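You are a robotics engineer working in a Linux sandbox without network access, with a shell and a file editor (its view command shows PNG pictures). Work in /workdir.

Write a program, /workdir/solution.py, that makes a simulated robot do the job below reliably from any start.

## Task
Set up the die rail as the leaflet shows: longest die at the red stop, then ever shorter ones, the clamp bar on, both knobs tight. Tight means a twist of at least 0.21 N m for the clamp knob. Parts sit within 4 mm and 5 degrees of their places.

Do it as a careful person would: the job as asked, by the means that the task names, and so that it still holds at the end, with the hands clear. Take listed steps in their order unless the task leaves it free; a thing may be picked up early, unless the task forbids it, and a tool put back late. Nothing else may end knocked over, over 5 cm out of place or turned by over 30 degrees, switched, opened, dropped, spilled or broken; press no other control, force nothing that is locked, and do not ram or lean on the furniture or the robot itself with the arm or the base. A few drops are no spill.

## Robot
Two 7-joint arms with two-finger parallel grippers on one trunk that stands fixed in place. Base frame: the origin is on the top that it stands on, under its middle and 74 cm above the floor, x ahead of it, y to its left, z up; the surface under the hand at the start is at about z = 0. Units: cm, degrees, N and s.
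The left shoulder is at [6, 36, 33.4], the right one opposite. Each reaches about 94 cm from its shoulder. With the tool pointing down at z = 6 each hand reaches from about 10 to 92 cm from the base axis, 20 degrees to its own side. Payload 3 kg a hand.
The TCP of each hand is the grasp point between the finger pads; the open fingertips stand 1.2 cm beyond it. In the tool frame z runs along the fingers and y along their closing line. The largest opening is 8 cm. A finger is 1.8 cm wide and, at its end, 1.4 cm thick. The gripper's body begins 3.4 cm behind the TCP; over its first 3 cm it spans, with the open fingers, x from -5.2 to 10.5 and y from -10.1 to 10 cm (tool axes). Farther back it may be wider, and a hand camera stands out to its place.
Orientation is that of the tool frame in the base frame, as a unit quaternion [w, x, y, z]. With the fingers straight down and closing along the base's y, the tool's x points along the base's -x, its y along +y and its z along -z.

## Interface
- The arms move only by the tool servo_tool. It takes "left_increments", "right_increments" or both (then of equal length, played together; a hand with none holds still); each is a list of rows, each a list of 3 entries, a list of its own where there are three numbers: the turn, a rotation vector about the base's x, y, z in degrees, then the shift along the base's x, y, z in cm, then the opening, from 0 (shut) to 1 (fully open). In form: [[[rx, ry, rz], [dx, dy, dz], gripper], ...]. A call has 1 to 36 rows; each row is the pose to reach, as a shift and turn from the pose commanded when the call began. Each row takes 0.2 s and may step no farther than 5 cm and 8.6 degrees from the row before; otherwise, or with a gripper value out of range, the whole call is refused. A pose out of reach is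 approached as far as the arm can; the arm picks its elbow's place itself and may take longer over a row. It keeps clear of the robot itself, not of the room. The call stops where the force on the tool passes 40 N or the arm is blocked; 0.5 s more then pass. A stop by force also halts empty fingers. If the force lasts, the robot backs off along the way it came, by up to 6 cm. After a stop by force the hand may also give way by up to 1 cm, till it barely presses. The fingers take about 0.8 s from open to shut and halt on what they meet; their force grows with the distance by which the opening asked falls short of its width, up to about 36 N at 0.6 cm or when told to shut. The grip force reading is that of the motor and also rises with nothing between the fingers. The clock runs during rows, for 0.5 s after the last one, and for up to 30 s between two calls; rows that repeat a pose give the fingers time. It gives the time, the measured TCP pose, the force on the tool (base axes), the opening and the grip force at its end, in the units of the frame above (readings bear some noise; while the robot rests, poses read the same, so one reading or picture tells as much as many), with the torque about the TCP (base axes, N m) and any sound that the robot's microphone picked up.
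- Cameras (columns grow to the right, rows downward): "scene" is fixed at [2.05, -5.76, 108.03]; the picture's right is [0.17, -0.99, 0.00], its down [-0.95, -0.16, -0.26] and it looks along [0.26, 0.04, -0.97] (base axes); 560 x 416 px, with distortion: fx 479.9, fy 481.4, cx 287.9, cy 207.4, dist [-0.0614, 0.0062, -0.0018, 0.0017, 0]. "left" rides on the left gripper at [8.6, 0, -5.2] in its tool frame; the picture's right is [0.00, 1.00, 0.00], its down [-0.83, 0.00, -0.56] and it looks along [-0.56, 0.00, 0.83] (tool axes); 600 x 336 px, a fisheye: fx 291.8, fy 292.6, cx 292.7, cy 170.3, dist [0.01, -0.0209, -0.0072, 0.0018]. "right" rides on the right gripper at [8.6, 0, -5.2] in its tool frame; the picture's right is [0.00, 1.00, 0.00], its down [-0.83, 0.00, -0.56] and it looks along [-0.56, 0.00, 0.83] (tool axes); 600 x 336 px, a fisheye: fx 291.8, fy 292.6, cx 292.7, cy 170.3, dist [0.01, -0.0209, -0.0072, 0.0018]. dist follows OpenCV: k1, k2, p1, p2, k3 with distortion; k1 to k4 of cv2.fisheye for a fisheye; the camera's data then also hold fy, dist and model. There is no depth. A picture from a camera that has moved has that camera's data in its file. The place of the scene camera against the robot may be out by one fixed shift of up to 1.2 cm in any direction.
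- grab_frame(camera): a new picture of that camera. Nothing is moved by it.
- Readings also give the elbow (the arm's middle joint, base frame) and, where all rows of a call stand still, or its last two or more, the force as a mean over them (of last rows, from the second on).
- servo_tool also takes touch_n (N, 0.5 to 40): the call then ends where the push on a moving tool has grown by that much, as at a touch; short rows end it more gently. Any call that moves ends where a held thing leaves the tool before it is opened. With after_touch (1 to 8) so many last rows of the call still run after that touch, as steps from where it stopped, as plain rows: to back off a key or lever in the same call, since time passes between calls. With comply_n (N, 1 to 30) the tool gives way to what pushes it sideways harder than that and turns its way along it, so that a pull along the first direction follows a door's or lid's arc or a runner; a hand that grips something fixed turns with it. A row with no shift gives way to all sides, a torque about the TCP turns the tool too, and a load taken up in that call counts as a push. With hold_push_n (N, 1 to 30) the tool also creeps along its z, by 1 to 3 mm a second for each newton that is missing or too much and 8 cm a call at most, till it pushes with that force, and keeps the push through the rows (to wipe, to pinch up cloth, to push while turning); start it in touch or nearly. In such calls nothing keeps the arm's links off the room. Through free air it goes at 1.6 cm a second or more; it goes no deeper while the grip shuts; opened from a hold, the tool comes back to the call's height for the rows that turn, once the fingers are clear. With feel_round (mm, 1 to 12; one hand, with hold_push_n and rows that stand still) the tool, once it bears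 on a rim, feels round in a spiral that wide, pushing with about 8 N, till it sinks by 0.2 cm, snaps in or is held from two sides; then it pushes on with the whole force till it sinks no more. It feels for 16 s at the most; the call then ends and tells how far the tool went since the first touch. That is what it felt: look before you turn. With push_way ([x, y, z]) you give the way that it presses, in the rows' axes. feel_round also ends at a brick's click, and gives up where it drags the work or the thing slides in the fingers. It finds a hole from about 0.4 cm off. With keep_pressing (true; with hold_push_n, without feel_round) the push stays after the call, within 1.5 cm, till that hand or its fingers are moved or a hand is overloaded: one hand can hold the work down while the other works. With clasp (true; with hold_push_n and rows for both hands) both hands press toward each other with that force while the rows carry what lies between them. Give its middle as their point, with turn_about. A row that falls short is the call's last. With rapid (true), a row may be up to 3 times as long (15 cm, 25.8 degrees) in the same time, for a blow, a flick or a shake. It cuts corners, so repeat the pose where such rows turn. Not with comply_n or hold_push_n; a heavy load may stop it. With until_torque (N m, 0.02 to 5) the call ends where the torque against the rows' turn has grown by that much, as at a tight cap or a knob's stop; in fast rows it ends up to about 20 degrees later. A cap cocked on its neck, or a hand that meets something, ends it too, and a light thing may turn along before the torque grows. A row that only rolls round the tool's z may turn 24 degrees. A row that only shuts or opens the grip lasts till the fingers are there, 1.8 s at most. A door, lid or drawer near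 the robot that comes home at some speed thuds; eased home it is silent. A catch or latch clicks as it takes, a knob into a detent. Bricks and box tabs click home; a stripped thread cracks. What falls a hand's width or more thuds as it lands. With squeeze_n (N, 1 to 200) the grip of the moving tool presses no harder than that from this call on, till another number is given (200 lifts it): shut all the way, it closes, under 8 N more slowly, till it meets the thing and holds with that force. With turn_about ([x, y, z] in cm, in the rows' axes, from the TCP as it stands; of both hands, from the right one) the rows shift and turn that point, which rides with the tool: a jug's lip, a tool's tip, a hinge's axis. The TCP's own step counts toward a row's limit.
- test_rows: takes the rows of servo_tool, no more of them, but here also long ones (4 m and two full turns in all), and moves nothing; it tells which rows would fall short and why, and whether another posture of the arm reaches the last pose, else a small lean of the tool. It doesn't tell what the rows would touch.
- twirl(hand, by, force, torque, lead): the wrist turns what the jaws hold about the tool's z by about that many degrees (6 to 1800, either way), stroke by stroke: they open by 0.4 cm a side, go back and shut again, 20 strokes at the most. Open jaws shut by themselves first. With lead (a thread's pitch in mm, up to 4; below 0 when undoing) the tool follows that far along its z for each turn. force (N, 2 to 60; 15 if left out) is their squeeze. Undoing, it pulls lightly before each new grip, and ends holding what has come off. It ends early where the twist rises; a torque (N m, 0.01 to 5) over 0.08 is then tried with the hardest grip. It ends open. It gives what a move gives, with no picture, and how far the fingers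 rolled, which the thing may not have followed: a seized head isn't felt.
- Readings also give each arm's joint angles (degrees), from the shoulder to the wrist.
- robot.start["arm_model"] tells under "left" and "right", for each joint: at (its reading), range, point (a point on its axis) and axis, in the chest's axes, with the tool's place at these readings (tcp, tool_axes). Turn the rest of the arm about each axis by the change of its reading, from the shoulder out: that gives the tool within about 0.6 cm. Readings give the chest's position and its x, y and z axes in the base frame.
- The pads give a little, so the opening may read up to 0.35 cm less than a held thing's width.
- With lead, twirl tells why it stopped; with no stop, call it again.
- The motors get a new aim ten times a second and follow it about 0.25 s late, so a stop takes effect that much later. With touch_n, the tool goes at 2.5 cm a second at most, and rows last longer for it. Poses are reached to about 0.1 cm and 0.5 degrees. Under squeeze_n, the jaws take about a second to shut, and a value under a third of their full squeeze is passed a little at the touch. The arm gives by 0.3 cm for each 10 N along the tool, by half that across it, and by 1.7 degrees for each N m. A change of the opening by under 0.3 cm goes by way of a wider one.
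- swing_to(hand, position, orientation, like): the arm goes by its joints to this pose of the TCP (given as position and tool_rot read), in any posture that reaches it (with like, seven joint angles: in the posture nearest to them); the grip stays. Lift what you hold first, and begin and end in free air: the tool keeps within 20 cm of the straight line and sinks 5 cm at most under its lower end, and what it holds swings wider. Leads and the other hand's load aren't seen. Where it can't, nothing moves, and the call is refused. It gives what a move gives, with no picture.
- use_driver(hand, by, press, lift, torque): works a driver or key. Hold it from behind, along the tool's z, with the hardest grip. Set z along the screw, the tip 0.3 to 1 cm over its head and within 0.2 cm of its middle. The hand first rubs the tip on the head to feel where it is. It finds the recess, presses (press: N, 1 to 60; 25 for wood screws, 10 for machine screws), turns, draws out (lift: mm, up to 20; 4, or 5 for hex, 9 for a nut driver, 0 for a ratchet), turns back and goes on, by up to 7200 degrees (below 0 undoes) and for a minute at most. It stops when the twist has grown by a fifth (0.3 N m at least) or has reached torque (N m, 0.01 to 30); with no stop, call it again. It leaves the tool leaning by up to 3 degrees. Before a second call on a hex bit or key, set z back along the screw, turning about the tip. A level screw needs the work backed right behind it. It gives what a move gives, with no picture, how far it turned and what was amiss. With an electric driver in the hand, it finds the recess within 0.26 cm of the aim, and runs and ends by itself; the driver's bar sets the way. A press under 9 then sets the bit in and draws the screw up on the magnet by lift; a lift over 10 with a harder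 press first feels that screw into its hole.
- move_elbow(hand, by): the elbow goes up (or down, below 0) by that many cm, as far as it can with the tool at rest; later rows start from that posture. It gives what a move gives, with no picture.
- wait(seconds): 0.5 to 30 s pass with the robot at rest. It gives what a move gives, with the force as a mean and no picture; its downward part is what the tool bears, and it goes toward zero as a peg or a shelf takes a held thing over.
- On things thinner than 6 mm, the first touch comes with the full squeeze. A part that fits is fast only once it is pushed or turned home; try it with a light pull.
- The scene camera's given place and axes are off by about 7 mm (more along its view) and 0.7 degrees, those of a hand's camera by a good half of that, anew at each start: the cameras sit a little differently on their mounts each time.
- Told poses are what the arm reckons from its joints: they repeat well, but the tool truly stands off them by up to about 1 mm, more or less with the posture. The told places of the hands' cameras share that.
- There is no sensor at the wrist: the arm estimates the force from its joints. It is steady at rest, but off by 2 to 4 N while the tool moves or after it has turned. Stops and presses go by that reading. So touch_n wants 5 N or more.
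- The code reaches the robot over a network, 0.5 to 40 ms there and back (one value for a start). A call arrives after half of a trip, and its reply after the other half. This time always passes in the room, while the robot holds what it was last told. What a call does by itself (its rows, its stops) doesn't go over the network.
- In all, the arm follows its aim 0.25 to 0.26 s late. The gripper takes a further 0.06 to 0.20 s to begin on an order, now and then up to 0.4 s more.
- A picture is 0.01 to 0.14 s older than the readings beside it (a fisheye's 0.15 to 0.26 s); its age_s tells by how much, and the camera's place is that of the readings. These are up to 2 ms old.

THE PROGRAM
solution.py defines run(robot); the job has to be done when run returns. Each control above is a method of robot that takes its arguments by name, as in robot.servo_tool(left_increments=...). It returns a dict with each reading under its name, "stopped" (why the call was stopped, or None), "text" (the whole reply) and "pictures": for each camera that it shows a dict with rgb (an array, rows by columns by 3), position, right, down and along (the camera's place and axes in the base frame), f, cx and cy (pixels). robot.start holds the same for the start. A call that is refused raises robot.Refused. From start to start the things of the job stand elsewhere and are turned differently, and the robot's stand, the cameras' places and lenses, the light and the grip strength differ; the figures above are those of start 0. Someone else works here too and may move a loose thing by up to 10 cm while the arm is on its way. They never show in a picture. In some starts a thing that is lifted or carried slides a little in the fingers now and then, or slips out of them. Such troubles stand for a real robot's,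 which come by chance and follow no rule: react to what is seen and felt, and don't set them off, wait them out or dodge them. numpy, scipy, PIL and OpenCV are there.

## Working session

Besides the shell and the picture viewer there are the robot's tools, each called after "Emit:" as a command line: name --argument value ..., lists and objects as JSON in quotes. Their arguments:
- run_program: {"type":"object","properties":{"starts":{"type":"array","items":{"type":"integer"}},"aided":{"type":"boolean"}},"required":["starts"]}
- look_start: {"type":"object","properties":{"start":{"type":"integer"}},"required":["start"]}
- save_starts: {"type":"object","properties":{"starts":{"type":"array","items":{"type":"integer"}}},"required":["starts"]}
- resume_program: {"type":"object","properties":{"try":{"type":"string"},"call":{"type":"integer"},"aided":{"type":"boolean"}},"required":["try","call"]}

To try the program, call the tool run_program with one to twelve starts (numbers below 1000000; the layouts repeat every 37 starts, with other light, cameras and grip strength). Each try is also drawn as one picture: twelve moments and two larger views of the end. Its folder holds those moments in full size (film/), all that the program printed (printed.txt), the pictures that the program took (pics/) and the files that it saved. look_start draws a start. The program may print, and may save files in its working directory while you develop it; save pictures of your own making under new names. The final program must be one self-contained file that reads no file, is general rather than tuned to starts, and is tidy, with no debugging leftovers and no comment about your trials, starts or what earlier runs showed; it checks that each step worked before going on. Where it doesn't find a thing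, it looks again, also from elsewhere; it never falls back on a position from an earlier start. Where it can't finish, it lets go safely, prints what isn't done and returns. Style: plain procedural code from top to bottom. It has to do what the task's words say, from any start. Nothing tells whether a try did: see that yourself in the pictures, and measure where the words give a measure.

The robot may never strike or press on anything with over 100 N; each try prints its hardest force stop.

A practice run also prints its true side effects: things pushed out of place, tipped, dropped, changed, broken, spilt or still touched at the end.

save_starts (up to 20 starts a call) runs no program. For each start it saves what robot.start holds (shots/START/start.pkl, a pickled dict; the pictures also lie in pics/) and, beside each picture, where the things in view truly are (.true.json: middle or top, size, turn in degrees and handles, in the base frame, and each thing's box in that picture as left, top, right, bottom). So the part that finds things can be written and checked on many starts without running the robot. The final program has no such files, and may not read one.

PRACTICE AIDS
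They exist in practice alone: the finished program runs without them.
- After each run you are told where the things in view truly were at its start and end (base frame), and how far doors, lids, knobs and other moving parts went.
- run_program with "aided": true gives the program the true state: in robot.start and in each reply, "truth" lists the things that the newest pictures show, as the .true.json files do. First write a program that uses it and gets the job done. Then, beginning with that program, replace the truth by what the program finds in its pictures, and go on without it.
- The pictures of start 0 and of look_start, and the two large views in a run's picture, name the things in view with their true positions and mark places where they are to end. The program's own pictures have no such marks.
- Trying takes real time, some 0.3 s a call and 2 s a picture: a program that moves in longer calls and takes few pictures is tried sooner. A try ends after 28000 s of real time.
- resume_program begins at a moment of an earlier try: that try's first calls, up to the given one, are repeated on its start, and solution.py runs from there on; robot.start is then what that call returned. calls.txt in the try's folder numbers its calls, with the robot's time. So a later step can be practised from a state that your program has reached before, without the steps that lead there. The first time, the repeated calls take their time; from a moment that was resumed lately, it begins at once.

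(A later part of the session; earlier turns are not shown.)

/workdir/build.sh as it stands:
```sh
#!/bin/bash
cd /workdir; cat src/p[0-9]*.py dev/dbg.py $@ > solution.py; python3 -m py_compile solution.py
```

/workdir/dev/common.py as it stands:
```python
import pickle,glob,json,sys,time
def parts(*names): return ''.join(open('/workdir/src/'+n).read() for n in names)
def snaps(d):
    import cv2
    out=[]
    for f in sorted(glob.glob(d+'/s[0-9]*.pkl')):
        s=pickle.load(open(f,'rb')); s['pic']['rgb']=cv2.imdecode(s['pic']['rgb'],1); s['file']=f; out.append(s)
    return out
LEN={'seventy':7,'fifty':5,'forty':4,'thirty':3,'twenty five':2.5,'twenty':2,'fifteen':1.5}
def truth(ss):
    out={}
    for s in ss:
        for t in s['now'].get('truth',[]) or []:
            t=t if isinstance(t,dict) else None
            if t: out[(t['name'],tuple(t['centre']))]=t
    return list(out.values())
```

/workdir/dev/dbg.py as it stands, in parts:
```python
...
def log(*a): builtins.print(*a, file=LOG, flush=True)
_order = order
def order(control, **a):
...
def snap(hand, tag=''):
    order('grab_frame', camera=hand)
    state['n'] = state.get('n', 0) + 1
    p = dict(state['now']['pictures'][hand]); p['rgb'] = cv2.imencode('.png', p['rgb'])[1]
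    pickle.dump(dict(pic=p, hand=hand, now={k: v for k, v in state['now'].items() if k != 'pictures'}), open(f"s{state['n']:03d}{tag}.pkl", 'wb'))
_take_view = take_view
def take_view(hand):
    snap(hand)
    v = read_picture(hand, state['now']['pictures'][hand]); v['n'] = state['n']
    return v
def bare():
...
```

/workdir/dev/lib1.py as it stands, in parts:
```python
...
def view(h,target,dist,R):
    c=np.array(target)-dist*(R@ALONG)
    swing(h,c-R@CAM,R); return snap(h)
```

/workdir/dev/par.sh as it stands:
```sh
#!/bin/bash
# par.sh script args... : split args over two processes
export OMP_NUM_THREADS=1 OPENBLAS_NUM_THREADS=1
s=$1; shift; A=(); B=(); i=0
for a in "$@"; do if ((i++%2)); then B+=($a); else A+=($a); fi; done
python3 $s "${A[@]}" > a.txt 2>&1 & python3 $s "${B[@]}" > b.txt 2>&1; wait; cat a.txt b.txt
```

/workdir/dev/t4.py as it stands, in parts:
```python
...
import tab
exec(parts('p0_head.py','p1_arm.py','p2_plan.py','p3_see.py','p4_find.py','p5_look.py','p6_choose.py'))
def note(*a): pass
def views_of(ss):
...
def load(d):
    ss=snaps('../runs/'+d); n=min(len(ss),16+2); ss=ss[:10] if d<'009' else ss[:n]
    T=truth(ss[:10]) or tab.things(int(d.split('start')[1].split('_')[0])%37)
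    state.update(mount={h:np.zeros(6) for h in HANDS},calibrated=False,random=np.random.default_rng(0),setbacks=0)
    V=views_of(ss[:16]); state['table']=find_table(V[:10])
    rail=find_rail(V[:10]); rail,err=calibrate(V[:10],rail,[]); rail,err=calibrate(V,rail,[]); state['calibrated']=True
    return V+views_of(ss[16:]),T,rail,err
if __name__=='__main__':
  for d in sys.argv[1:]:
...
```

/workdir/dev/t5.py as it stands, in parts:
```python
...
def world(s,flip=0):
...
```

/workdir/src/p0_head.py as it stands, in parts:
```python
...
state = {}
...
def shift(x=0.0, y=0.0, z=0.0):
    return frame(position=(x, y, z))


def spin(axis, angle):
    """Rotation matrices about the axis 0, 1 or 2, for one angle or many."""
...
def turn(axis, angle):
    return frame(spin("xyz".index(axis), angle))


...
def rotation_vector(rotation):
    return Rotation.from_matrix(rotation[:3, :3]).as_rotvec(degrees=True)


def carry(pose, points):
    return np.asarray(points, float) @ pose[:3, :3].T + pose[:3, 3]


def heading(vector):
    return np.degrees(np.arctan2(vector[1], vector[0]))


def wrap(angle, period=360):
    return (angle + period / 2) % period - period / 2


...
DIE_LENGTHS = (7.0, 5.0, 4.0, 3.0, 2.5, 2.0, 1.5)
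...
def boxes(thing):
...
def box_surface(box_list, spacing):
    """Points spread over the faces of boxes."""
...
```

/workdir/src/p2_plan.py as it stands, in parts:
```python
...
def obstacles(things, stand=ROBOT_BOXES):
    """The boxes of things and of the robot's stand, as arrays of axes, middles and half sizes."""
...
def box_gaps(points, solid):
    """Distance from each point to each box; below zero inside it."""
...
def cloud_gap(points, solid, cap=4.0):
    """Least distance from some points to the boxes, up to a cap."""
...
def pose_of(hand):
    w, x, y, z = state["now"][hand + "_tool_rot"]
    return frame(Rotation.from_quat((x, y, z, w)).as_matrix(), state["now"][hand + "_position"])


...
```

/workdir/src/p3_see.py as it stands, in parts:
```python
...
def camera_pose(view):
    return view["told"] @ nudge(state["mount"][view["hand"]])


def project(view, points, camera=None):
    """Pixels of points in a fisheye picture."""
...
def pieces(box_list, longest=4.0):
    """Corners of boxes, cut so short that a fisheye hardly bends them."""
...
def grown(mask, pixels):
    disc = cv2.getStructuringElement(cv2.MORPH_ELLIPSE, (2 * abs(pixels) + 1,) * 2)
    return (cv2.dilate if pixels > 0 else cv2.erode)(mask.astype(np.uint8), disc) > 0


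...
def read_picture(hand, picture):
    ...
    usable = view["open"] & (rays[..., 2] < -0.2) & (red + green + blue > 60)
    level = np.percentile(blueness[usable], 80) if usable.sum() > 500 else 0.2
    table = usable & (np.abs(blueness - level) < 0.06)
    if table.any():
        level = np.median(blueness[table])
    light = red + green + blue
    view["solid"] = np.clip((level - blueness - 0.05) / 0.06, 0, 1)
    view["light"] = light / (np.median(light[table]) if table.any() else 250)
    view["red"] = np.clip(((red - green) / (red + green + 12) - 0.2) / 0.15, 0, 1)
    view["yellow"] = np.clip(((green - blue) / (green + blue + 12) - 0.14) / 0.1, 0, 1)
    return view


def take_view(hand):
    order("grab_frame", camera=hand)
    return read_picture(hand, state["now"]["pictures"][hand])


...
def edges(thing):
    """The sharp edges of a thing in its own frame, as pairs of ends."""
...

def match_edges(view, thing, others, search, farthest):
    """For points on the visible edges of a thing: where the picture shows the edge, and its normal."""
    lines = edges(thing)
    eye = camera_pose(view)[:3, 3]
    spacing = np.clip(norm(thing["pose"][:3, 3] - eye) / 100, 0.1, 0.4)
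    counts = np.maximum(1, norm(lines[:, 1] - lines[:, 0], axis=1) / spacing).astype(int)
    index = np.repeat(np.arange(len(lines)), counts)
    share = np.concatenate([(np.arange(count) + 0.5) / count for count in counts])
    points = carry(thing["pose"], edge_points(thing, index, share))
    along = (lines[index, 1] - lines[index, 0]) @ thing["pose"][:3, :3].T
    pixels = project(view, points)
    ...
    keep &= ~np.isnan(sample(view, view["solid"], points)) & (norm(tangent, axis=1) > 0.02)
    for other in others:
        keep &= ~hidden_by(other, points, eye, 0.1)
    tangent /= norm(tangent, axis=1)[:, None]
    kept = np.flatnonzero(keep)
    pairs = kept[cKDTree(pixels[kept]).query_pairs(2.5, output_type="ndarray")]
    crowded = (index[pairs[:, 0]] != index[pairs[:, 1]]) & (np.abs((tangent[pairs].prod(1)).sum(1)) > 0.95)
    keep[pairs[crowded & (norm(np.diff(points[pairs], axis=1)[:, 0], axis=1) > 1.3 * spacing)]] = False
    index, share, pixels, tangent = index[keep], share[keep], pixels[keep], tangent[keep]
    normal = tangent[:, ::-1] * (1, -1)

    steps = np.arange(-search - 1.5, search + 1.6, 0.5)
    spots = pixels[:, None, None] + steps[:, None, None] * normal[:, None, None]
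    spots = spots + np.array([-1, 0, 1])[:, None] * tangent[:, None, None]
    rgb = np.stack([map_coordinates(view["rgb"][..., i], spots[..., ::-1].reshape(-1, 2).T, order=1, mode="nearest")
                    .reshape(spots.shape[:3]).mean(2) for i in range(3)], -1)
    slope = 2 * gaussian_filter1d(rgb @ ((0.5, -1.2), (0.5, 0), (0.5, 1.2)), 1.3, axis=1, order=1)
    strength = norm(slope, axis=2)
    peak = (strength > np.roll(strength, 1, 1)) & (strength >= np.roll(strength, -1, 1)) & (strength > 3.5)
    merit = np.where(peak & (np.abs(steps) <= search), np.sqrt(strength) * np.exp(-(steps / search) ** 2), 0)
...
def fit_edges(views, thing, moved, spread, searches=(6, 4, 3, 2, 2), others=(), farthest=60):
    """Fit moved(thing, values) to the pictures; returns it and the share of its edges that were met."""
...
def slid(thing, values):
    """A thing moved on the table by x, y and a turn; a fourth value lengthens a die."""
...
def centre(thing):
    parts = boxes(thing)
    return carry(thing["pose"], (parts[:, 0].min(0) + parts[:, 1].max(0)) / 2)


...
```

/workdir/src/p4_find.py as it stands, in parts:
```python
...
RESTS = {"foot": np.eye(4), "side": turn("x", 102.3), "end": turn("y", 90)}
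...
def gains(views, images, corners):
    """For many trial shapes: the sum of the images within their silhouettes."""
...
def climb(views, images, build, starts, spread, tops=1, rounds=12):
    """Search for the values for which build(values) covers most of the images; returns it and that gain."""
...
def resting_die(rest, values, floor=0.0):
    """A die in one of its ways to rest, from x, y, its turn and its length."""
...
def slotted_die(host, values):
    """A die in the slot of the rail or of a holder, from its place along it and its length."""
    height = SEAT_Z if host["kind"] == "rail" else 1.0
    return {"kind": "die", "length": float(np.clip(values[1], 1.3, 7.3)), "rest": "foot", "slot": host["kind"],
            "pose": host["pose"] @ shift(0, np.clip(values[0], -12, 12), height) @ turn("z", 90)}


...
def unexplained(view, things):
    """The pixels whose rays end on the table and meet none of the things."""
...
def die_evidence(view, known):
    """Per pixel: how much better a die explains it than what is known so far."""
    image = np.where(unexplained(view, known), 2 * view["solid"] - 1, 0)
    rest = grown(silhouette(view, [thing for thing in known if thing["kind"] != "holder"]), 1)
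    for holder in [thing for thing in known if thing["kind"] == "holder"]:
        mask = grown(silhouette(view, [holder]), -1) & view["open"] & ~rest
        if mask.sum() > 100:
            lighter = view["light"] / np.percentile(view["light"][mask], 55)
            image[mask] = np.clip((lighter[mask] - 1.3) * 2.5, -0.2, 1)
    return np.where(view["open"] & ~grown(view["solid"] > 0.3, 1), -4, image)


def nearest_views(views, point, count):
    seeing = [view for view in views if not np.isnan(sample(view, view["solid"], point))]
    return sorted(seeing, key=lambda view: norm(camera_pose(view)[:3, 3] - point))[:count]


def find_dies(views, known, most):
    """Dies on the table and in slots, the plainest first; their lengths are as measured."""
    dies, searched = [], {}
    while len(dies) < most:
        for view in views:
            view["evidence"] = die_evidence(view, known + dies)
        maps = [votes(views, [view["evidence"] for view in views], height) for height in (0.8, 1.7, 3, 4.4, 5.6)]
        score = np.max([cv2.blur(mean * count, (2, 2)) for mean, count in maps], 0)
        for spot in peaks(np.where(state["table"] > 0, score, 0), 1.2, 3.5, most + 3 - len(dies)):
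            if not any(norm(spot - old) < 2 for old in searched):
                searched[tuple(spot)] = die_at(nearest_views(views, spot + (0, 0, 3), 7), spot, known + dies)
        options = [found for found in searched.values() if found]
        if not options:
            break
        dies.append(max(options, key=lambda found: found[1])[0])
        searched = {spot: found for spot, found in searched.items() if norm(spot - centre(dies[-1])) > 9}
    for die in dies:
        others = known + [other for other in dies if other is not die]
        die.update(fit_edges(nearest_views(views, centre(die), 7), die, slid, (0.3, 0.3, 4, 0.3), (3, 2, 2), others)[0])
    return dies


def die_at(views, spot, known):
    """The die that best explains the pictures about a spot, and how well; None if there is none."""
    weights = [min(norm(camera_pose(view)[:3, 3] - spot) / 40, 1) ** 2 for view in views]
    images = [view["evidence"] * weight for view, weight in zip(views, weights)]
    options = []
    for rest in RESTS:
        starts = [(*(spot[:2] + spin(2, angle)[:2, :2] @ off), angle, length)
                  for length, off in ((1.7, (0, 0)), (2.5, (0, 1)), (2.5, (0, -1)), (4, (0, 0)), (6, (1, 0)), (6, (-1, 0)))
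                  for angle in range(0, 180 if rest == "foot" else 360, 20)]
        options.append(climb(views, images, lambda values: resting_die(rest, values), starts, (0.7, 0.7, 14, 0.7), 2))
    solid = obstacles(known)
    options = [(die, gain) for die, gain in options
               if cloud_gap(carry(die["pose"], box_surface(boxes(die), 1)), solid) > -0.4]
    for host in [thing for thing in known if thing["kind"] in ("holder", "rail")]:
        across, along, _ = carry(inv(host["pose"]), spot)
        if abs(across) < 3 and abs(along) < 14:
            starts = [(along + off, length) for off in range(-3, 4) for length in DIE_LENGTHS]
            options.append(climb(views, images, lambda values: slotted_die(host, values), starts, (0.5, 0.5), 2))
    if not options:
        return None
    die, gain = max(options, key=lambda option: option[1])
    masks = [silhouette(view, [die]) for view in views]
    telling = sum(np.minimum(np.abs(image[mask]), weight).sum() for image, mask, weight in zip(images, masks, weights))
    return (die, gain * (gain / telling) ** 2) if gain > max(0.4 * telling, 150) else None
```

View /workdir/dev/v.png

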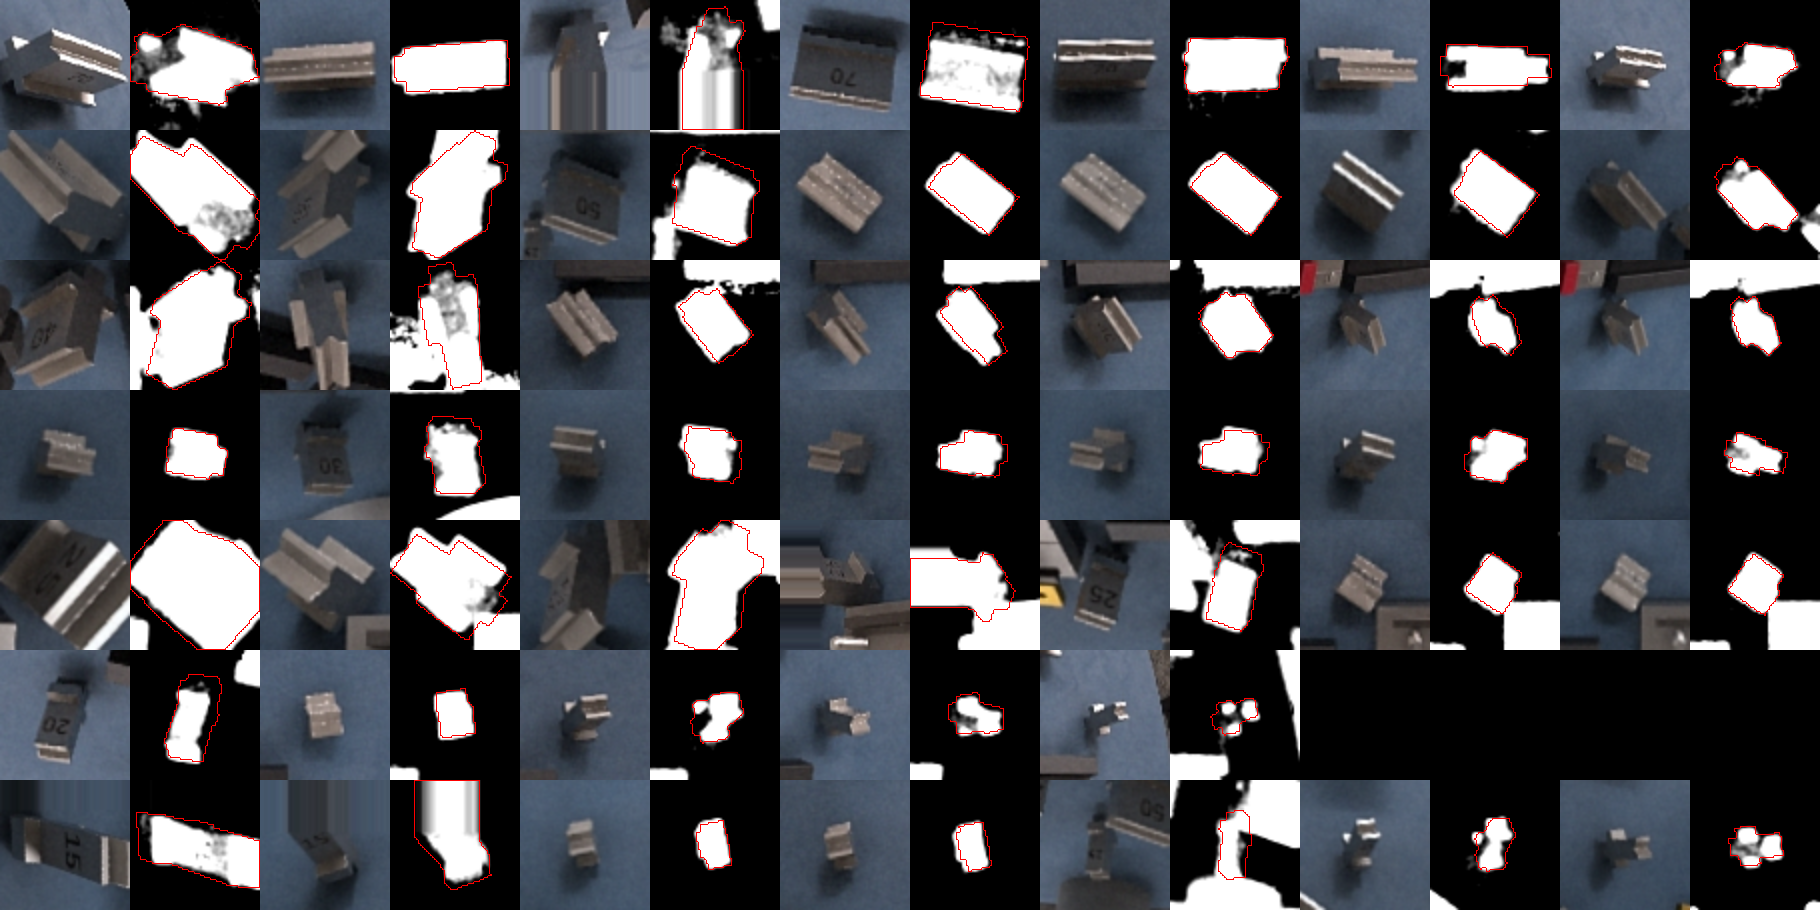

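```bash
cd /workdir/src; python3 - <<'E'
p='p3_see.py'; s=open(p).read()
s=s.replace('''    view["red"] = np.clip(''','''    plain = (view["open"] * (1 - view["solid"])).astype(np.float32)
    around = cv2.blur(plain * light, (61, 61)) / (cv2.blur(plain, (61, 61)) + 1e-3)
    view["bare"] = plain * np.clip((light / (around + 1) - 0.75) / 0.2, 0, 1)
    view["red"] = np.clip(''')
open(p,'w').write(s)
p='p4_find.py'; s=open(p).read()
s=s.replace('''    image = np.where(unexplained(view, known), 2 * view["solid"] - 1, 0)
    rest =''','''    image = np.where(unexplained(view, known), (1 + PA) * view["solid"] - PA, 0)
    rest =''')
s=s.replace('''    return np.where(view["open"] & ~grown(view["solid"] > 0.3, 1), -4, image)''','''    return image - PB * view["bare"] - PC * cv2.erode(view["bare"], np.ones((3, 3)))''')
open(p,'w').write(s)
E
cd ../dev; sed -i 's/^def note(\*a): pass/def note(*a): pass\nimport os\nPA,PB,PC=eval(os.environ.get("P","0.4,1,1.5"))/' t4.py; ./par.sh t4.py $(cd ../runs; ls -d 010_*)
```

```text
010_start0 rail [3.391e+01 2.000e-02] 0.26 n [7, 2, 2] bias [-0.04 -0.02] t [ 2.  4. 11.]
   knob   L0.00 [-0.07 -0.04  0.  ] dyaw 5.8 | clamp knob t0
   die foot  L2.73 [-0.    0.11  0.  ] dyaw -54.4 | thirty milli t0
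010_start15 rail [33.97 -4.99] 0.24 n [7, 2, 2] bias [ 0.02 -0.01] t [ 2.  4. 10.]
   die foot  L5.32 [-0.25  0.88  0.  ] dyaw 0.1 | seventy mill t0
   die foot  L2.15 [-0.18 -0.14  0.  ] dyaw -73.1 | thirty milli t0
010_start2 rail [33.93  0.08] 0.38 n [7, 2, 2] bias [-0.01  0.02] t [ 2.  4. 11.]
   die foot  L3.74 [-0.01 -0.08  0.  ] dyaw -0.8 | forty millim t0
   die foot  L1.99 [0.04 0.05 0.  ] dyaw 3.7 | twenty milli t0
010_start22 rail [28.95  0.03] 0.3 n [7, 2, 2] bias [0.01 0.03] t [ 2.  4. 10.]
010_start32 rail [33.95  0.11] 0.29 n [7, 2, 2] bias [-0.01 -0.02] t [ 2.  4. 11.]
010_start35 rail [33.97 19.86] 0.47 n [7, 2, 2] bias [ 0.01 -0.14] t [ 2.  4. 10.]
   knob   L0.00 [ 0.1  -0.22  0.  ] dyaw -4.1 | clamp knob t0
   die foot  L4.46 [-0.1   0.12  0.  ] dyaw 0.5 | fifty millim t0
   die foot  L6.84 [ 0.23 -0.17  0.  ] dyaw 0.4 | seventy mill t0
   die foot  L3.70 [ 0.02 -0.17  0.  ] dyaw 1.5 | forty millim t0
   die foot  L1.96 [-0.16  0.02  0.  ] dyaw -46.5 | twenty five  t0
   die foot  L2.29 [-0.02 -0.12  0.  ] dyaw 73.8 | thirty milli t0
   die foot  L1.34 [-0.11  0.06  0.  ] dyaw -0.6 | fifteen mill t0
010_start13 rail [33.93 10.07] 0.35 n [7, 2, 2] bias [-0.02  0.07] t [ 2.  4. 12.]
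   die side  L6.99 [-0.03  0.27  0.04] dyaw 0.4 | seventy mill t102
010_start17 rail [33.92  0.11] 0.3 n [7, 2, 2] bias [-0.04  0.1 ] t [ 2.  4. 10.]
010_start20 rail [33.88  0.07] 0.33 n [7, 2, 2] bias [-0.07  0.07] t [ 2.  4. 10.]
   die foot  L6.22 [-0.06  0.42  0.  ] dyaw 0.4 | seventy mill t0
   die foot  L1.60 [-0.09  0.32  0.  ] dyaw -2.3 | twenty milli t0
010_start26 rail [ 33.91 -20.07] 0.3 n [7, 2, 2] bias [-0.09 -0.09] t [ 2.  4. 10.]
   knob   L0.00 [-0.2  -0.22  0.  ] dyaw -0.7 | clamp knob t0
   die foot  L6.78 [-0.05 -0.04  0.  ] dyaw 0.0 | seventy mill t0
   die foot  L2.01 [-0.12 -0.25  0.  ] dyaw -43.3 | twenty five  t0
   die foot  L2.70 [-0.1  -0.07  0.  ] dyaw 0.4 | thirty milli t0
   die foot  L1.94 [-0.09  0.01  0.  ] dyaw 3.9 | twenty milli t0
   die foot  L1.26 [-0.08 -0.04  0.  ] dyaw -1.6 | fifteen mill t0
010_start33 rail [3.393e+01 3.000e-02] 0.3 n [7, 2, 2] bias [-0.04 -0.01] t [ 2.  4. 12.]
   die side  L4.79 [-0.04 -0.03  0.04] dyaw -7.6 | fifty millim t102
   die foot holder L3.64 [0.5  1.69 0.  ] dyaw -0.2 | seventy mill t0
010_start9 rail [33.94  5.09] 0.3 n [7, 2, 2] bias [-0.07  0.07] t [ 2.  4. 10.]
```

```bash
cd /workdir/dev; for P in 0.1,0.9,0 0.3,0.5,0.5; do echo == $P; P=$P ./par.sh t4.py $(cd ../runs; ls -d 010_*) | grep -v knob | cut -c1-100; done
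```

```text
== 0.1,0.9,0
010_start0 rail [3.391e+01 2.000e-02] 0.26 n [7, 2, 2] bias [-0.04 -0.02] t [ 2.  4. 11.]
   die foot  L2.80 [0.1  0.14 0.  ] dyaw -39.3 | thirty milli t0
010_start15 rail [33.97 -4.99] 0.24 n [7, 2, 2] bias [ 0.02 -0.01] t [ 2.  4. 10.]
   die foot  L3.06 [-0.03 -0.09  0.  ] dyaw -41.2 | thirty milli t0
010_start2 rail [33.93  0.08] 0.38 n [7, 2, 2] bias [0.02 0.02] t [ 2.  4. 11.]
   die side  L4.79 [ 0.17 -0.02  0.04] dyaw -3.0 | fifty millim t102
010_start22 rail [28.95  0.03] 0.3 n [7, 2, 2] bias [0.01 0.03] t [ 2.  4. 11.]
010_start32 rail [33.95  0.11] 0.29 n [7, 2, 2] bias [-0.07  0.01] t [ 2.  4. 12.]
   die foot  L7.46 [-0.21  2.2   1.3 ] dyaw 73.9 | forty millim t102
   die end  L1.54 [-0.69 -0.82 -0.53] dyaw 0.0 | forty millim t102
010_start35 rail [33.97 19.86] 0.47 n [7, 2, 2] bias [ 0.01 -0.12] t [ 2.  4. 11.]
   die foot  L6.86 [ 0.23 -0.18  0.  ] dyaw 0.4 | seventy mill t0
   die foot  L5.02 [-0.29 -0.08  0.  ] dyaw -0.2 | fifty millim t0
   die foot  L3.79 [ 0.12 -0.2   0.  ] dyaw -2.0 | forty millim t0
   die foot  L2.58 [-0.14 -0.02  0.  ] dyaw -57.7 | twenty five  t0
   die foot  L2.94 [-0.05 -0.08  0.  ] dyaw 12.6 | thirty milli t0
010_start13 rail [33.93 10.07] 0.35 n [7, 2, 2] bias [-0.02  0.07] t [ 2.  4. 11.]
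   die side  L7.18 [0.16 0.28 0.04] dyaw 2.6 | seventy mill t102
Traceback (most recent call last):
  File "/workdir/dev/t4.py", line 27, in <module>
    K+=find_dies(V,K,7); E=[]; out=[]
       ~~~~~~~~~^^^^^^^
  File "<string>", line 969, in find_dies
  File "<string>", line 689, in fit_edges
  File "<string>", line 666, in solve
  File "<string>", line 685, in misses
ValueError: need at least one array to concatenate
== 0.3,0.5,0.5
010_start0 rail [3.391e+01 2.000e-02] 0.26 n [7, 2, 2] bias [-0.04 -0.02] t [ 2.  4. 11.]
010_start15 rail [33.97 -4.99] 0.24 n [7, 2, 2] bias [ 0.03 -0.01] t [ 2.  4. 10.]
   die foot  L2.52 [ 0.03 -0.11  0.  ] dyaw -78.7 | thirty milli t0
010_start2 rail [33.93  0.08] 0.38 n [7, 2, 2] bias [-0.    0.02] t [ 2.  4. 11.]
   die side  L4.77 [ 0.18 -0.01  0.04] dyaw -3.4 | fifty millim t102
   die foot  L3.79 [-0.01 -0.11  0.  ] dyaw -0.1 | forty millim t0
   die foot  L2.02 [0.03 0.04 0.  ] dyaw 3.3 | twenty milli t0
010_start22 rail [28.95  0.03] 0.3 n [7, 2, 2] bias [0.01 0.03] t [ 2.  4. 10.]
010_start32 rail [33.95  0.11] 0.29 n [7, 2, 2] bias [-0.02 -0.02] t [ 2.  4. 10.]
   die foot  L1.45 [-0.    0.11  0.  ] dyaw -3.1 | fifteen mill t0
010_start35 rail [33.97 19.86] 0.47 n [7, 2, 2] bias [ 0.01 -0.14] t [ 2.  4. 10.]
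   die foot  L5.02 [-0.29 -0.08  0.  ] dyaw -0.2 | fifty millim t0
   die foot  L6.88 [ 0.23 -0.17  0.  ] dyaw 0.4 | seventy mill t0
   die foot  L3.78 [ 0.12 -0.2   0.  ] dyaw -1.9 | forty millim t0
   die foot  L2.34 [-0.15 -0.04  0.  ] dyaw -63.7 | twenty five  t0
   die foot  L2.69 [-0.01 -0.11  0.  ] dyaw -87.9 | thirty milli t0
010_start13 rail [33.93 10.07] 0.35 n [7, 2, 2] bias [-0.02  0.07] t [ 2.  4. 12.]
   die side  L7.00 [-0.03  0.27  0.04] dyaw 0.4 | seventy mill t102
010_start17 rail [33.92  0.11] 0.3 n [7, 2, 2] bias [-0.04  0.11] t [ 2.  4. 10.]
   die foot  L2.14 [0.02 0.18 0.  ] dyaw 5.3 | twenty milli t0
010_start20 rail [33.88  0.07] 0.33 n [7, 2, 2] bias [-0.08  0.07] t [ 2.  4. 10.]
   die foot  L2.14 [0.04 0.14 0.  ] dyaw 63.2 | twenty milli t0
010_start26 rail [ 33.91 -20.07] 0.3 n [7, 2, 2] bias [-0.08 -0.12] t [ 2.  4. 10.]
   die foot  L2.13 [-0.12 -0.16  0.  ] dyaw -21.7 | twenty five  t0
   die foot  L2.73 [-0.1  -0.06  0.  ] dyaw -0.5 | thirty milli t0
   die foot  L1.46 [-0.03 -0.15  0.  ] dyaw -3.6 | fifteen mill t0
010_start33 rail [3.393e+01 3.000e-02] 0.3 n [7, 2, 2] bias [-0.05  0.02] t [ 2.  3. 11.]
   die side  L5.32 [-0.07  0.2   0.04] dyaw -1.5 | fifty millim t102
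   die foot  L2.97 [-0.08 -0.02  0.  ] dyaw -48.9 | thirty milli t0
   die foot holder L7.35 [0.49 1.23 0.  ] dyaw 0.7 | seventy mill t0
010_start9 rail [33.94  5.09] 0.3 n [7, 2, 2] bias [-0.07  0.07] t [ 2.  4. 10.]
```

```bash
cd /workdir/src; python3 - <<'E'
p='p3_see.py'; s=open(p).read()
s=s.replace('''def match_edges(view, thing, others, search, farthest):
    """For points on the visible edges of a thing: where the picture shows the edge, and its normal."""
    lines = edges(thing)''','''def visible_edges(view, thing, others, farthest):
    """Points on the edges of a thing that a picture shows: the edge, the share along it, pixel and direction."""
    lines = edges(thing)''')
s=s.replace('''    index, share, pixels, tangent = index[keep], share[keep], pixels[keep], tangent[keep]
    normal = tangent[:, ::-1] * (1, -1)

''','''    return index[keep], share[keep], pixels[keep], tangent[keep]


def edge_agreement(views, thing, others):
    """For each visible point on the edges of a thing: 1 where the picture has an edge that way, -1 across it."""
    found = [np.zeros(0)]
    for view in views:
        _, _, pixels, tangent = visible_edges(view, thing, others, 60)
        straight, slanting = (map_coordinates(image, pixels[:, ::-1].T, order=1) for image in view["grain"])
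        found.append(straight * (tangent[:, 1] ** 2 - tangent[:, 0] ** 2) - 2 * slanting * tangent.prod(1))
    return np.concatenate(found)


def match_edges(view, thing, others, search, farthest):
    """For points on the visible edges of a thing: where the picture shows the edge, and its normal."""
    index, share, pixels, tangent = visible_edges(view, thing, others, farthest)
    normal = tangent[:, ::-1] * (1, -1)
''')
s=s.replace('''    view["red"] = np.clip(''','''    tones = cv2.GaussianBlur(np.log(view["rgb"] + 25), (0, 0), 0.7) @ ((0.33, -0.8), (0.33, 0), (0.33, 0.8))
    down, right = np.gradient(tones, axis=(0, 1))
    power = (right ** 2 + down ** 2).sum(2) + 0.025 ** 2
    view["grain"] = ((right ** 2 - down ** 2).sum(2) / power, 2 * (right * down).sum(2) / power)
    view["red"] = np.clip(''')
open(p,'w').write(s)
E
cd ../dev; cat > t7.py <<'E'
from t4 import *
import t5
for d in sys.argv[1:]:
  V,T,rail,err=load(d)
  W=t5.world(int(d.split('start')[1])%37)+[rail]
  for k in W:
    if k['kind']!='die' or k['length']>4.5 or k['rest']!='foot' or centre(k)[2]>3: continue
    vs=nearest_views(V,centre(k),5); O=[w for w in W if w is not k and w['kind']!='leaflet' and norm(centre(w)-centre(k))<25]; R=[]; t=time.time()
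    for a in range(-90,90,20):
        f,sh=fit_edges(vs,slid(k,(0.05,0.05,a,-0.2)),slid,(0.3,0.3,10,0.3),(3,2,2),O); g=edge_agreement(vs,f,O)
        R.append((g.sum(),g.mean(),sh,wrap(heading(f['pose'][:,0])-heading(k['pose'][:,0]),180),f['length']-k['length']))
    R.sort(reverse=True); good=[r for r in R if abs(r[3])<10]; bad=[r for r in R if abs(r[3])>=10]
    print(d[4:],k['length'],len(good),np.round(good[:1],2).tolist(),np.round(bad[0],2).tolist(),round(time.time()-t,1))
E
./par.sh t7.py 010_start35 010_start26 010_start15 010_start0
```

```text
start35 4.0 2 [[189.5, 0.43, 0.61, 6.38, -0.26]] [67.45, 0.14, 0.36, -31.25, 0.14] 0.4
start35 3.0 2 [[165.14, 0.41, 0.57, 4.77, -0.07]] [44.06, 0.16, 0.5, 29.95, -0.28] 0.4
start35 2.5 1 [[177.79, 0.38, 0.5, 9.2, -0.1]] [117.99, 0.25, 0.41, -11.31, -0.14] 0.5
start35 2.0 2 [[113.66, 0.43, 0.65, -1.1, -0.12]] [57.52, 0.24, 0.58, 16.5, -0.14] 0.3
start35 1.5 2 [[91.38, 0.43, 0.64, 3.45, -0.18]] [40.25, 0.22, 0.45, 81.82, -0.41] 0.4
start15 4.0 2 [[471.6, 0.66, 0.76, -0.82, -0.07]] [96.57, 0.14, 0.3, -28.75, -0.24] 0.6
start15 3.0 2 [[219.32, 0.55, 0.8, 0.59, -0.0]] [38.03, 0.12, 0.39, -33.19, -0.16] 0.3
start15 2.5 2 [[246.79, 0.65, 0.87, -0.49, -0.02]] [37.95, 0.09, 0.33, 29.07, -0.26] 0.5
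start15 1.5 2 [[152.79, 0.53, 0.76, -0.46, -0.05]] [72.98, 0.24, 0.47, 89.12, -0.03] 0.4
start26 4.0 2 [[321.52, 0.53, 0.47, -4.67, -0.14]] [88.84, 0.18, 0.35, 31.59, -0.05] 0.5
start26 3.0 2 [[153.84, 0.45, 0.63, -0.96, -0.19]] [56.68, 0.25, 0.51, 26.36, -0.22] 0.3
start26 2.5 3 [[190.29, 0.55, 0.77, 1.62, -0.07]] [108.8, 0.25, 0.43, -18.12, -0.38] 0.4
start26 2.0 2 [[123.79, 0.42, 0.72, 1.8, -0.05]] [70.09, 0.23, 0.55, -15.75, -0.37] 0.3
start26 1.5 2 [[133.97, 0.44, 0.68, 0.48, -0.16]] [107.59, 0.33, 0.55, 11.63, -0.27] 0.3
start0 4.0 2 [[331.53, 0.55, 0.58, -3.78, -0.09]] [121.11, 0.17, 0.31, -27.99, -0.26] 0.6
start0 3.0 2 [[151.62, 0.47, 0.67, 1.58, -0.05]] [81.01, 0.22, 0.4, -28.15, -0.05] 0.4
start0 1.5 2 [[113.52, 0.5, 0.69, 0.45, -0.01]] [51.33, 0.26, 0.53, -85.42, -0.02] 0.3
```

```bash
cd /workdir/src; python3 - <<'E'
p='p4_find.py'; s=open(p).read()
s=s.replace("(1 + PA) * view[\"solid\"] - PA, 0)","1.3 * view[\"solid\"] - 0.3, 0)").replace('''image - PB * view["bare"] - PC * cv2.erode(view["bare"], np.ones((3, 3)))''','''image - 0.5 * view["bare"] - 0.5 * cv2.erode(view["bare"], np.ones((3, 3)))''')
i=s.index("    for die in dies:\n        others = known")
j=s.index("    return dies\n",i)
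s=s[:i]+'''    for die in dies:
        others = around(die, known + dies)
        die.update(fit_die_edges(nearest_views(views, centre(die), 6), die, others, (3, 2, 2, 2)))
'''+s[j:]
i=s.index("def die_at(")
s=s[:i]+'''def around(thing, things):
    """The others that stand near enough to hide some of a thing."""
    return [other for other in things
            if other is not thing and box_gaps(centre(thing), obstacles([other], [])).min() < 12]


def fit_die_edges(views, die, others, searches=(3, 2, 2)):
    return fit_edges(views, die, slid, (0.3, 0.3, 0.3 if "slot" in die else 10, 0.3), searches, others)[0]


def die_at(views, spot, known):
    """The die that best explains the pictures about a spot, and how well; None if there is none."""
    if len(views) < 2:
        return None
    weights = [min(norm(camera_pose(view)[:3, 3] - spot) / 40, 1) ** 2 for view in views]
    images = [view["evidence"] * weight for view, weight in zip(views, weights)]
    options = []
    for rest, sizes in itertools.product(RESTS, ((1.6, 2.2, 3), (4, 5.5, 7))):
        starts = [(*(spot[:2] + spin(2, angle)[:2, :2] @ off), angle, length)
                  for length in sizes for off in ((0, 0), (0, 1), (0, -1), (length / 4, 0), (-length / 4, 0))
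                  for angle in range(0, 180 if rest == "foot" else 360, 30)]
        options.append(climb(views, images, lambda values: resting_die(rest, values), starts, (0.7, 0.7, 14, 0.6)))
    solid = obstacles(known)
    options = [(die, gain) for die, gain in options
               if cloud_gap(carry(die["pose"], box_surface(boxes(die), 1)), solid) > -0.4]
    for host in [thing for thing in known if thing["kind"] in ("holder", "rail")]:
        across, along, _ = carry(inv(host["pose"]), spot)
        if abs(across) < 3 and abs(along) < 14:
            starts = [(along + off, length) for off in range(-3, 4) for length in DIE_LENGTHS]
            options.append(climb(views, images, lambda values: slotted_die(host, values), starts, (0.5, 0.5), 2))
    least = max([150] + [0.6 * gain for _, gain in options])
    best = (0, None)
    for rough in [die for die, gain in options if gain > least]:
        others = around(rough, known)
        turns = range(0, 180, 20) if rough["rest"] == "foot" and rough["length"] < 4.5 else (0, 12, -12, 180)
        for angle in [0] if "slot" in rough else turns:
            die = fit_die_edges(views[:5], slid(rough, (0, 0, angle)), others)
            agreement = edge_agreement(views[:5], die, others)
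            gain = gains(views, images, carry(die["pose"], pieces(boxes(die), 50))[None])[0]
            if len(agreement) > 40 and agreement.mean() > 0.25 and gain > least:
                merit = agreement.mean() ** 2 * np.sqrt(gain)
                best = max(best, (merit, die), key=lambda option: option[0])
    return best[::-1] if best[1] else None
'''
open(p,'w').write(s)
E
cd ../dev; ./par.sh t4.py $(cd ../runs; ls -d 010_*) | cut -c1-100
```

```text
010_start0 rail [3.391e+01 2.000e-02] 0.26 n [7, 2, 2] bias [-0.04 -0.02] t [ 3.  4. 26.]
   knob   L0.00 [-0.07 -0.04  0.  ] dyaw 5.8 | clamp knob t0
010_start15 rail [33.97 -4.99] 0.24 n [7, 2, 2] bias [ 0.02 -0.01] t [ 3.  4. 30.]
010_start2 rail [33.93  0.08] 0.38 n [7, 2, 2] bias [-0.02  0.02] t [ 2.  4. 24.]
   die foot  L3.73 [-0.02 -0.08  0.  ] dyaw -1.1 | forty millim t0
   die foot  L1.97 [0.04 0.07 0.  ] dyaw 3.4 | twenty milli t0
010_start22 rail [28.95  0.03] 0.3 n [7, 2, 2] bias [0.01 0.03] t [ 2.  4. 26.]
010_start32 rail [33.95  0.11] 0.29 n [7, 2, 2] bias [-0.02 -0.03] t [ 2.  4. 24.]
010_start35 rail [33.97 19.86] 0.47 n [7, 2, 2] bias [ 0.01 -0.13] t [ 2.  4. 25.]
   knob   L0.00 [ 0.1  -0.22  0.  ] dyaw -4.1 | clamp knob t0
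   die foot  L6.93 [ 0.23 -0.19  0.  ] dyaw 0.5 | seventy mill t0
   die foot  L5.02 [-0.3  -0.09  0.  ] dyaw -0.3 | fifty millim t0
   die foot  L3.78 [ 0.13 -0.19  0.  ] dyaw -2.0 | forty millim t0
010_start13 rail [33.93 10.07] 0.35 n [7, 2, 2] bias [-0.02  0.07] t [ 2.  4. 25.]
   die side  L6.95 [-0.04  0.26  0.04] dyaw 0.4 | seventy mill t102
010_start17 rail [33.92  0.11] 0.3 n [7, 2, 2] bias [-0.04  0.1 ] t [ 3.  4. 26.]
010_start20 rail [33.88  0.07] 0.33 n [7, 2, 2] bias [-0.09  0.08] t [ 2.  4. 20.]
010_start26 rail [ 33.91 -20.07] 0.3 n [7, 2, 2] bias [-0.08 -0.07] t [ 2.  4. 22.]
   knob   L0.00 [-0.2  -0.22  0.  ] dyaw -0.7 | clamp knob t0
   die foot  L6.81 [-0.04 -0.03  0.  ] dyaw -0.0 | seventy mill t0
   die foot  L2.70 [-0.1  -0.06  0.  ] dyaw -0.5 | thirty milli t0
   die foot  L1.95 [-0.09  0.01  0.  ] dyaw 3.7 | twenty milli t0
   die foot  L1.34 [-0.1  0.   0. ] dyaw 0.1 | fifteen mill t0
010_start33 rail [3.393e+01 3.000e-02] 0.3 n [7, 2, 2] bias [-0.04 -0.01] t [ 2.  4. 23.]
010_start9 rail [33.94  5.09] 0.3 n [7, 2, 2] bias [-0.07  0.06] t [ 2.  4. 17.]
```

```bash
cd /workdir/dev; cat > t8.py <<'E'
from t4 import *
def draw(v,things,sc=1.5,others=(),crop=None):
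    im=cv2.resize(v['rgb'].astype(np.uint8),None,fx=sc,fy=sc,interpolation=cv2.INTER_CUBIC)
    for t in things:
        _,_,px,_=visible_edges(v,t,[o for o in others if o is not t],60)
        for p in (px+0.5)*sc-0.5: cv2.circle(im,(int(p[0]*8),int(p[1]*8)),5,(0,255,0),-1,cv2.LINE_AA,3)
    if crop is not None:
        c=(project(v,crop)+.5)*sc; im=cv2.getRectSubPix(im,(900,500),(float(round(c[0]))+.5,float(round(c[1]))+.5))
    return im[::-1,::-1,::-1]
if __name__=='__main__':
  for d in sys.argv[1:]:
    V,T,rail,err=load(d); ss=snaps('../runs/'+d); print(d,err,*[m.round(2) for m in state['mount'].values()])
    for i,v in enumerate(V[:16]):
        f,sh=fit_edges([v],rail,lambda t,x:{**t,'pose':shift(x[0],x[1],x[3])@t['pose']@turn('z',x[2])},(.5,.5,1,.5),(5,3,2,2),(),45)
        a=edge_agreement([v],rail,[])
        if len(a)>50: print(i,v['hand'],(f['pose'][:3,3]-rail['pose'][:3,3]).round(2),round(heading(f['pose'][:,0]),2),round(sh,2),a.mean().round(2),ss[i]['pic'].get('age_s'))
    cv2.imwrite('v.png',np.vstack([np.hstack([draw(V[i],[rail]) for i in r]) for r in ((10,13),(11,14),(12,15))]))
E
python3 t8.py 010_start35; sed -n 1,12p ../runs/010_start35/calls.txt | cut -c1-200
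```

```text
010_start35 0.4701054094577001 [ 0.03  0.31  0.46  0.2  -0.57  0.43] [ 0.08 -0.13  0.27 -0.33 -0.24  0.35]
0 left [ 0.01 -0.22  0.11] -0.21 0.96 0.8 0.173
1 left [0.1  0.12 0.07] -0.2 0.96 0.84 0.183
2 left [-0.15 -0.17  0.41] -0.3 0.99 0.82 0.182
3 left [-0.05 -0.02  0.22] -0.2 0.92 0.8 0.174
4 left [0. 0. 0.] -0.47 0.0 0.7 0.201
5 right [-0.08 -0.03  0.16] -0.35 0.98 0.85 0.169
6 right [ 0.09 -0.26 -0.01] -0.21 0.95 0.79 0.169
7 right [0. 0. 0.] -0.47 0.0 0.42 0.155
10 right [-0.04  0.01  0.09] -0.36 0.95 0.91 0.166
11 right [ 0.    0.   -0.01] -0.63 0.99 0.94 0.178
12 right [-0.    0.24  0.08] -0.54 0.95 0.82 0.182
13 left [ 0.07  0.19 -0.  ] -0.3 0.86 0.84 0.193
14 left [-0.   -0.02  0.06] -0.3 1.0 0.92 0.175
15 left [ 0.05 -0.04  0.02] -0.33 0.95 0.88 0.195
1 1.1 s servo_tool
2 3.5 s swing_to
3 6.0 s swing_to
4 6.0 s grab_frame
5 7.5 s swing_to
6 7.5 s grab_frame
7 9.8 s swing_to
8 9.8 s grab_frame
9 12.0 s swing_to
10 12.0 s grab_frame
11 13.6 s swing_to
12 13.6 s grab_frame
```

View /workdir/dev/v.png

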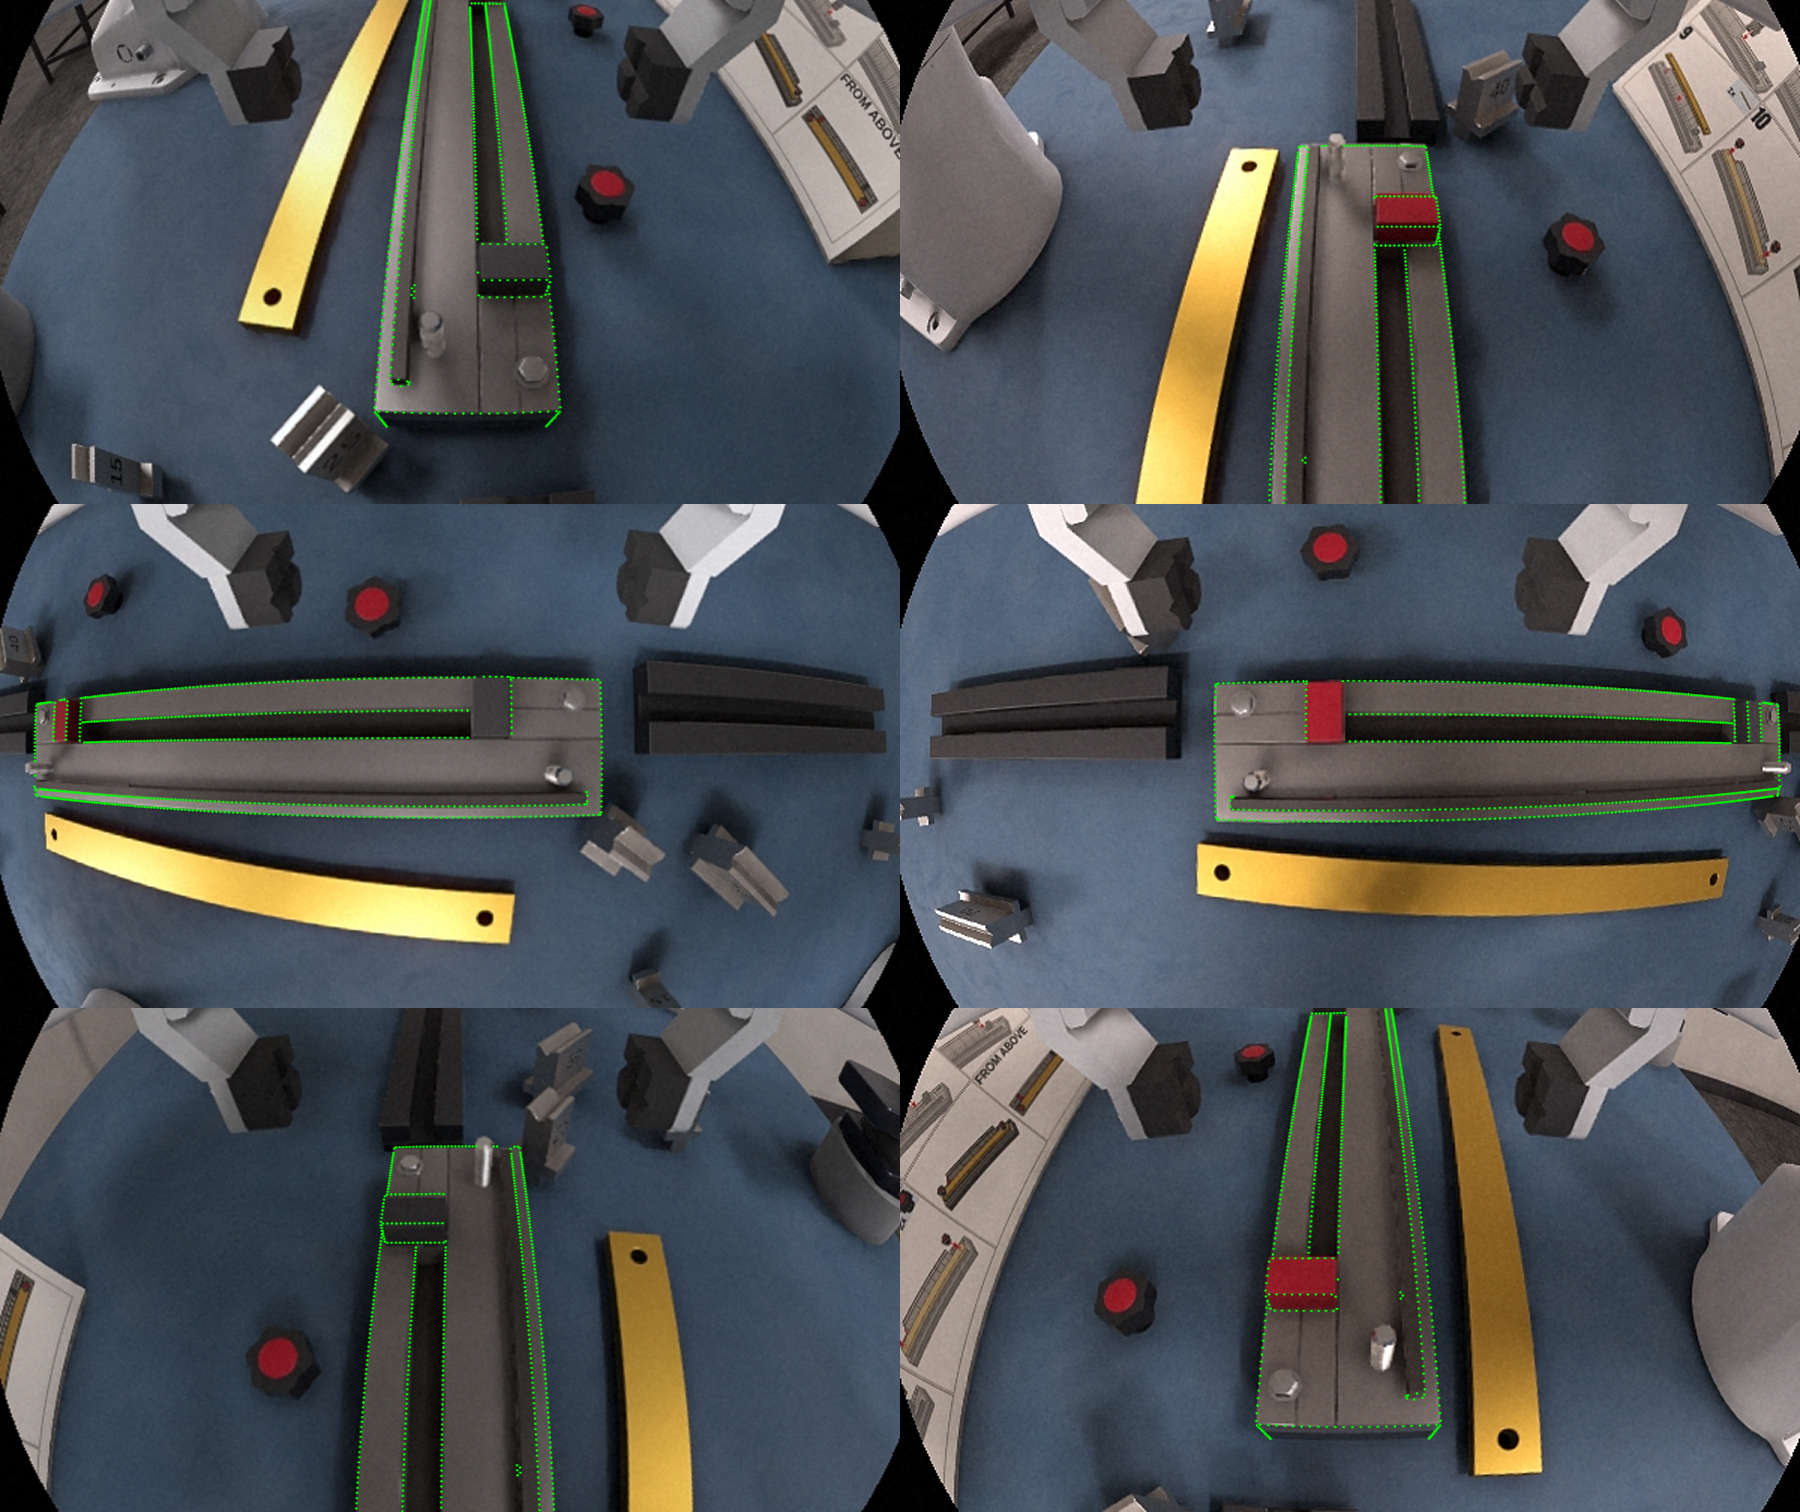

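```bash
cd /workdir; python3 - <<'E'
p='src/p3_see.py'; s=open(p).read()
s=s.replace('''    order("grab_frame", camera=hand)
''','''    order("wait", seconds=0.5)
    order("grab_frame", camera=hand)
''')
open(p,'w').write(s)
p='dev/dbg.py'; s=open(p).read()
s=s.replace("def take_view(hand):\n    snap(hand)","def take_view(hand):\n    before = pose_of(hand); _order('wait', seconds=0.5); d = inv(before) @ pose_of(hand)\n    if norm(d[:3, 3]) > 0.025 or norm(rotation_vector(d)) > 0.12: log('   settle', d[:3, 3].round(2), rotation_vector(d).round(2))\n    snap(hand)")
open(p,'w').write(s)
E
./build.sh
```

```text
(no output)
```

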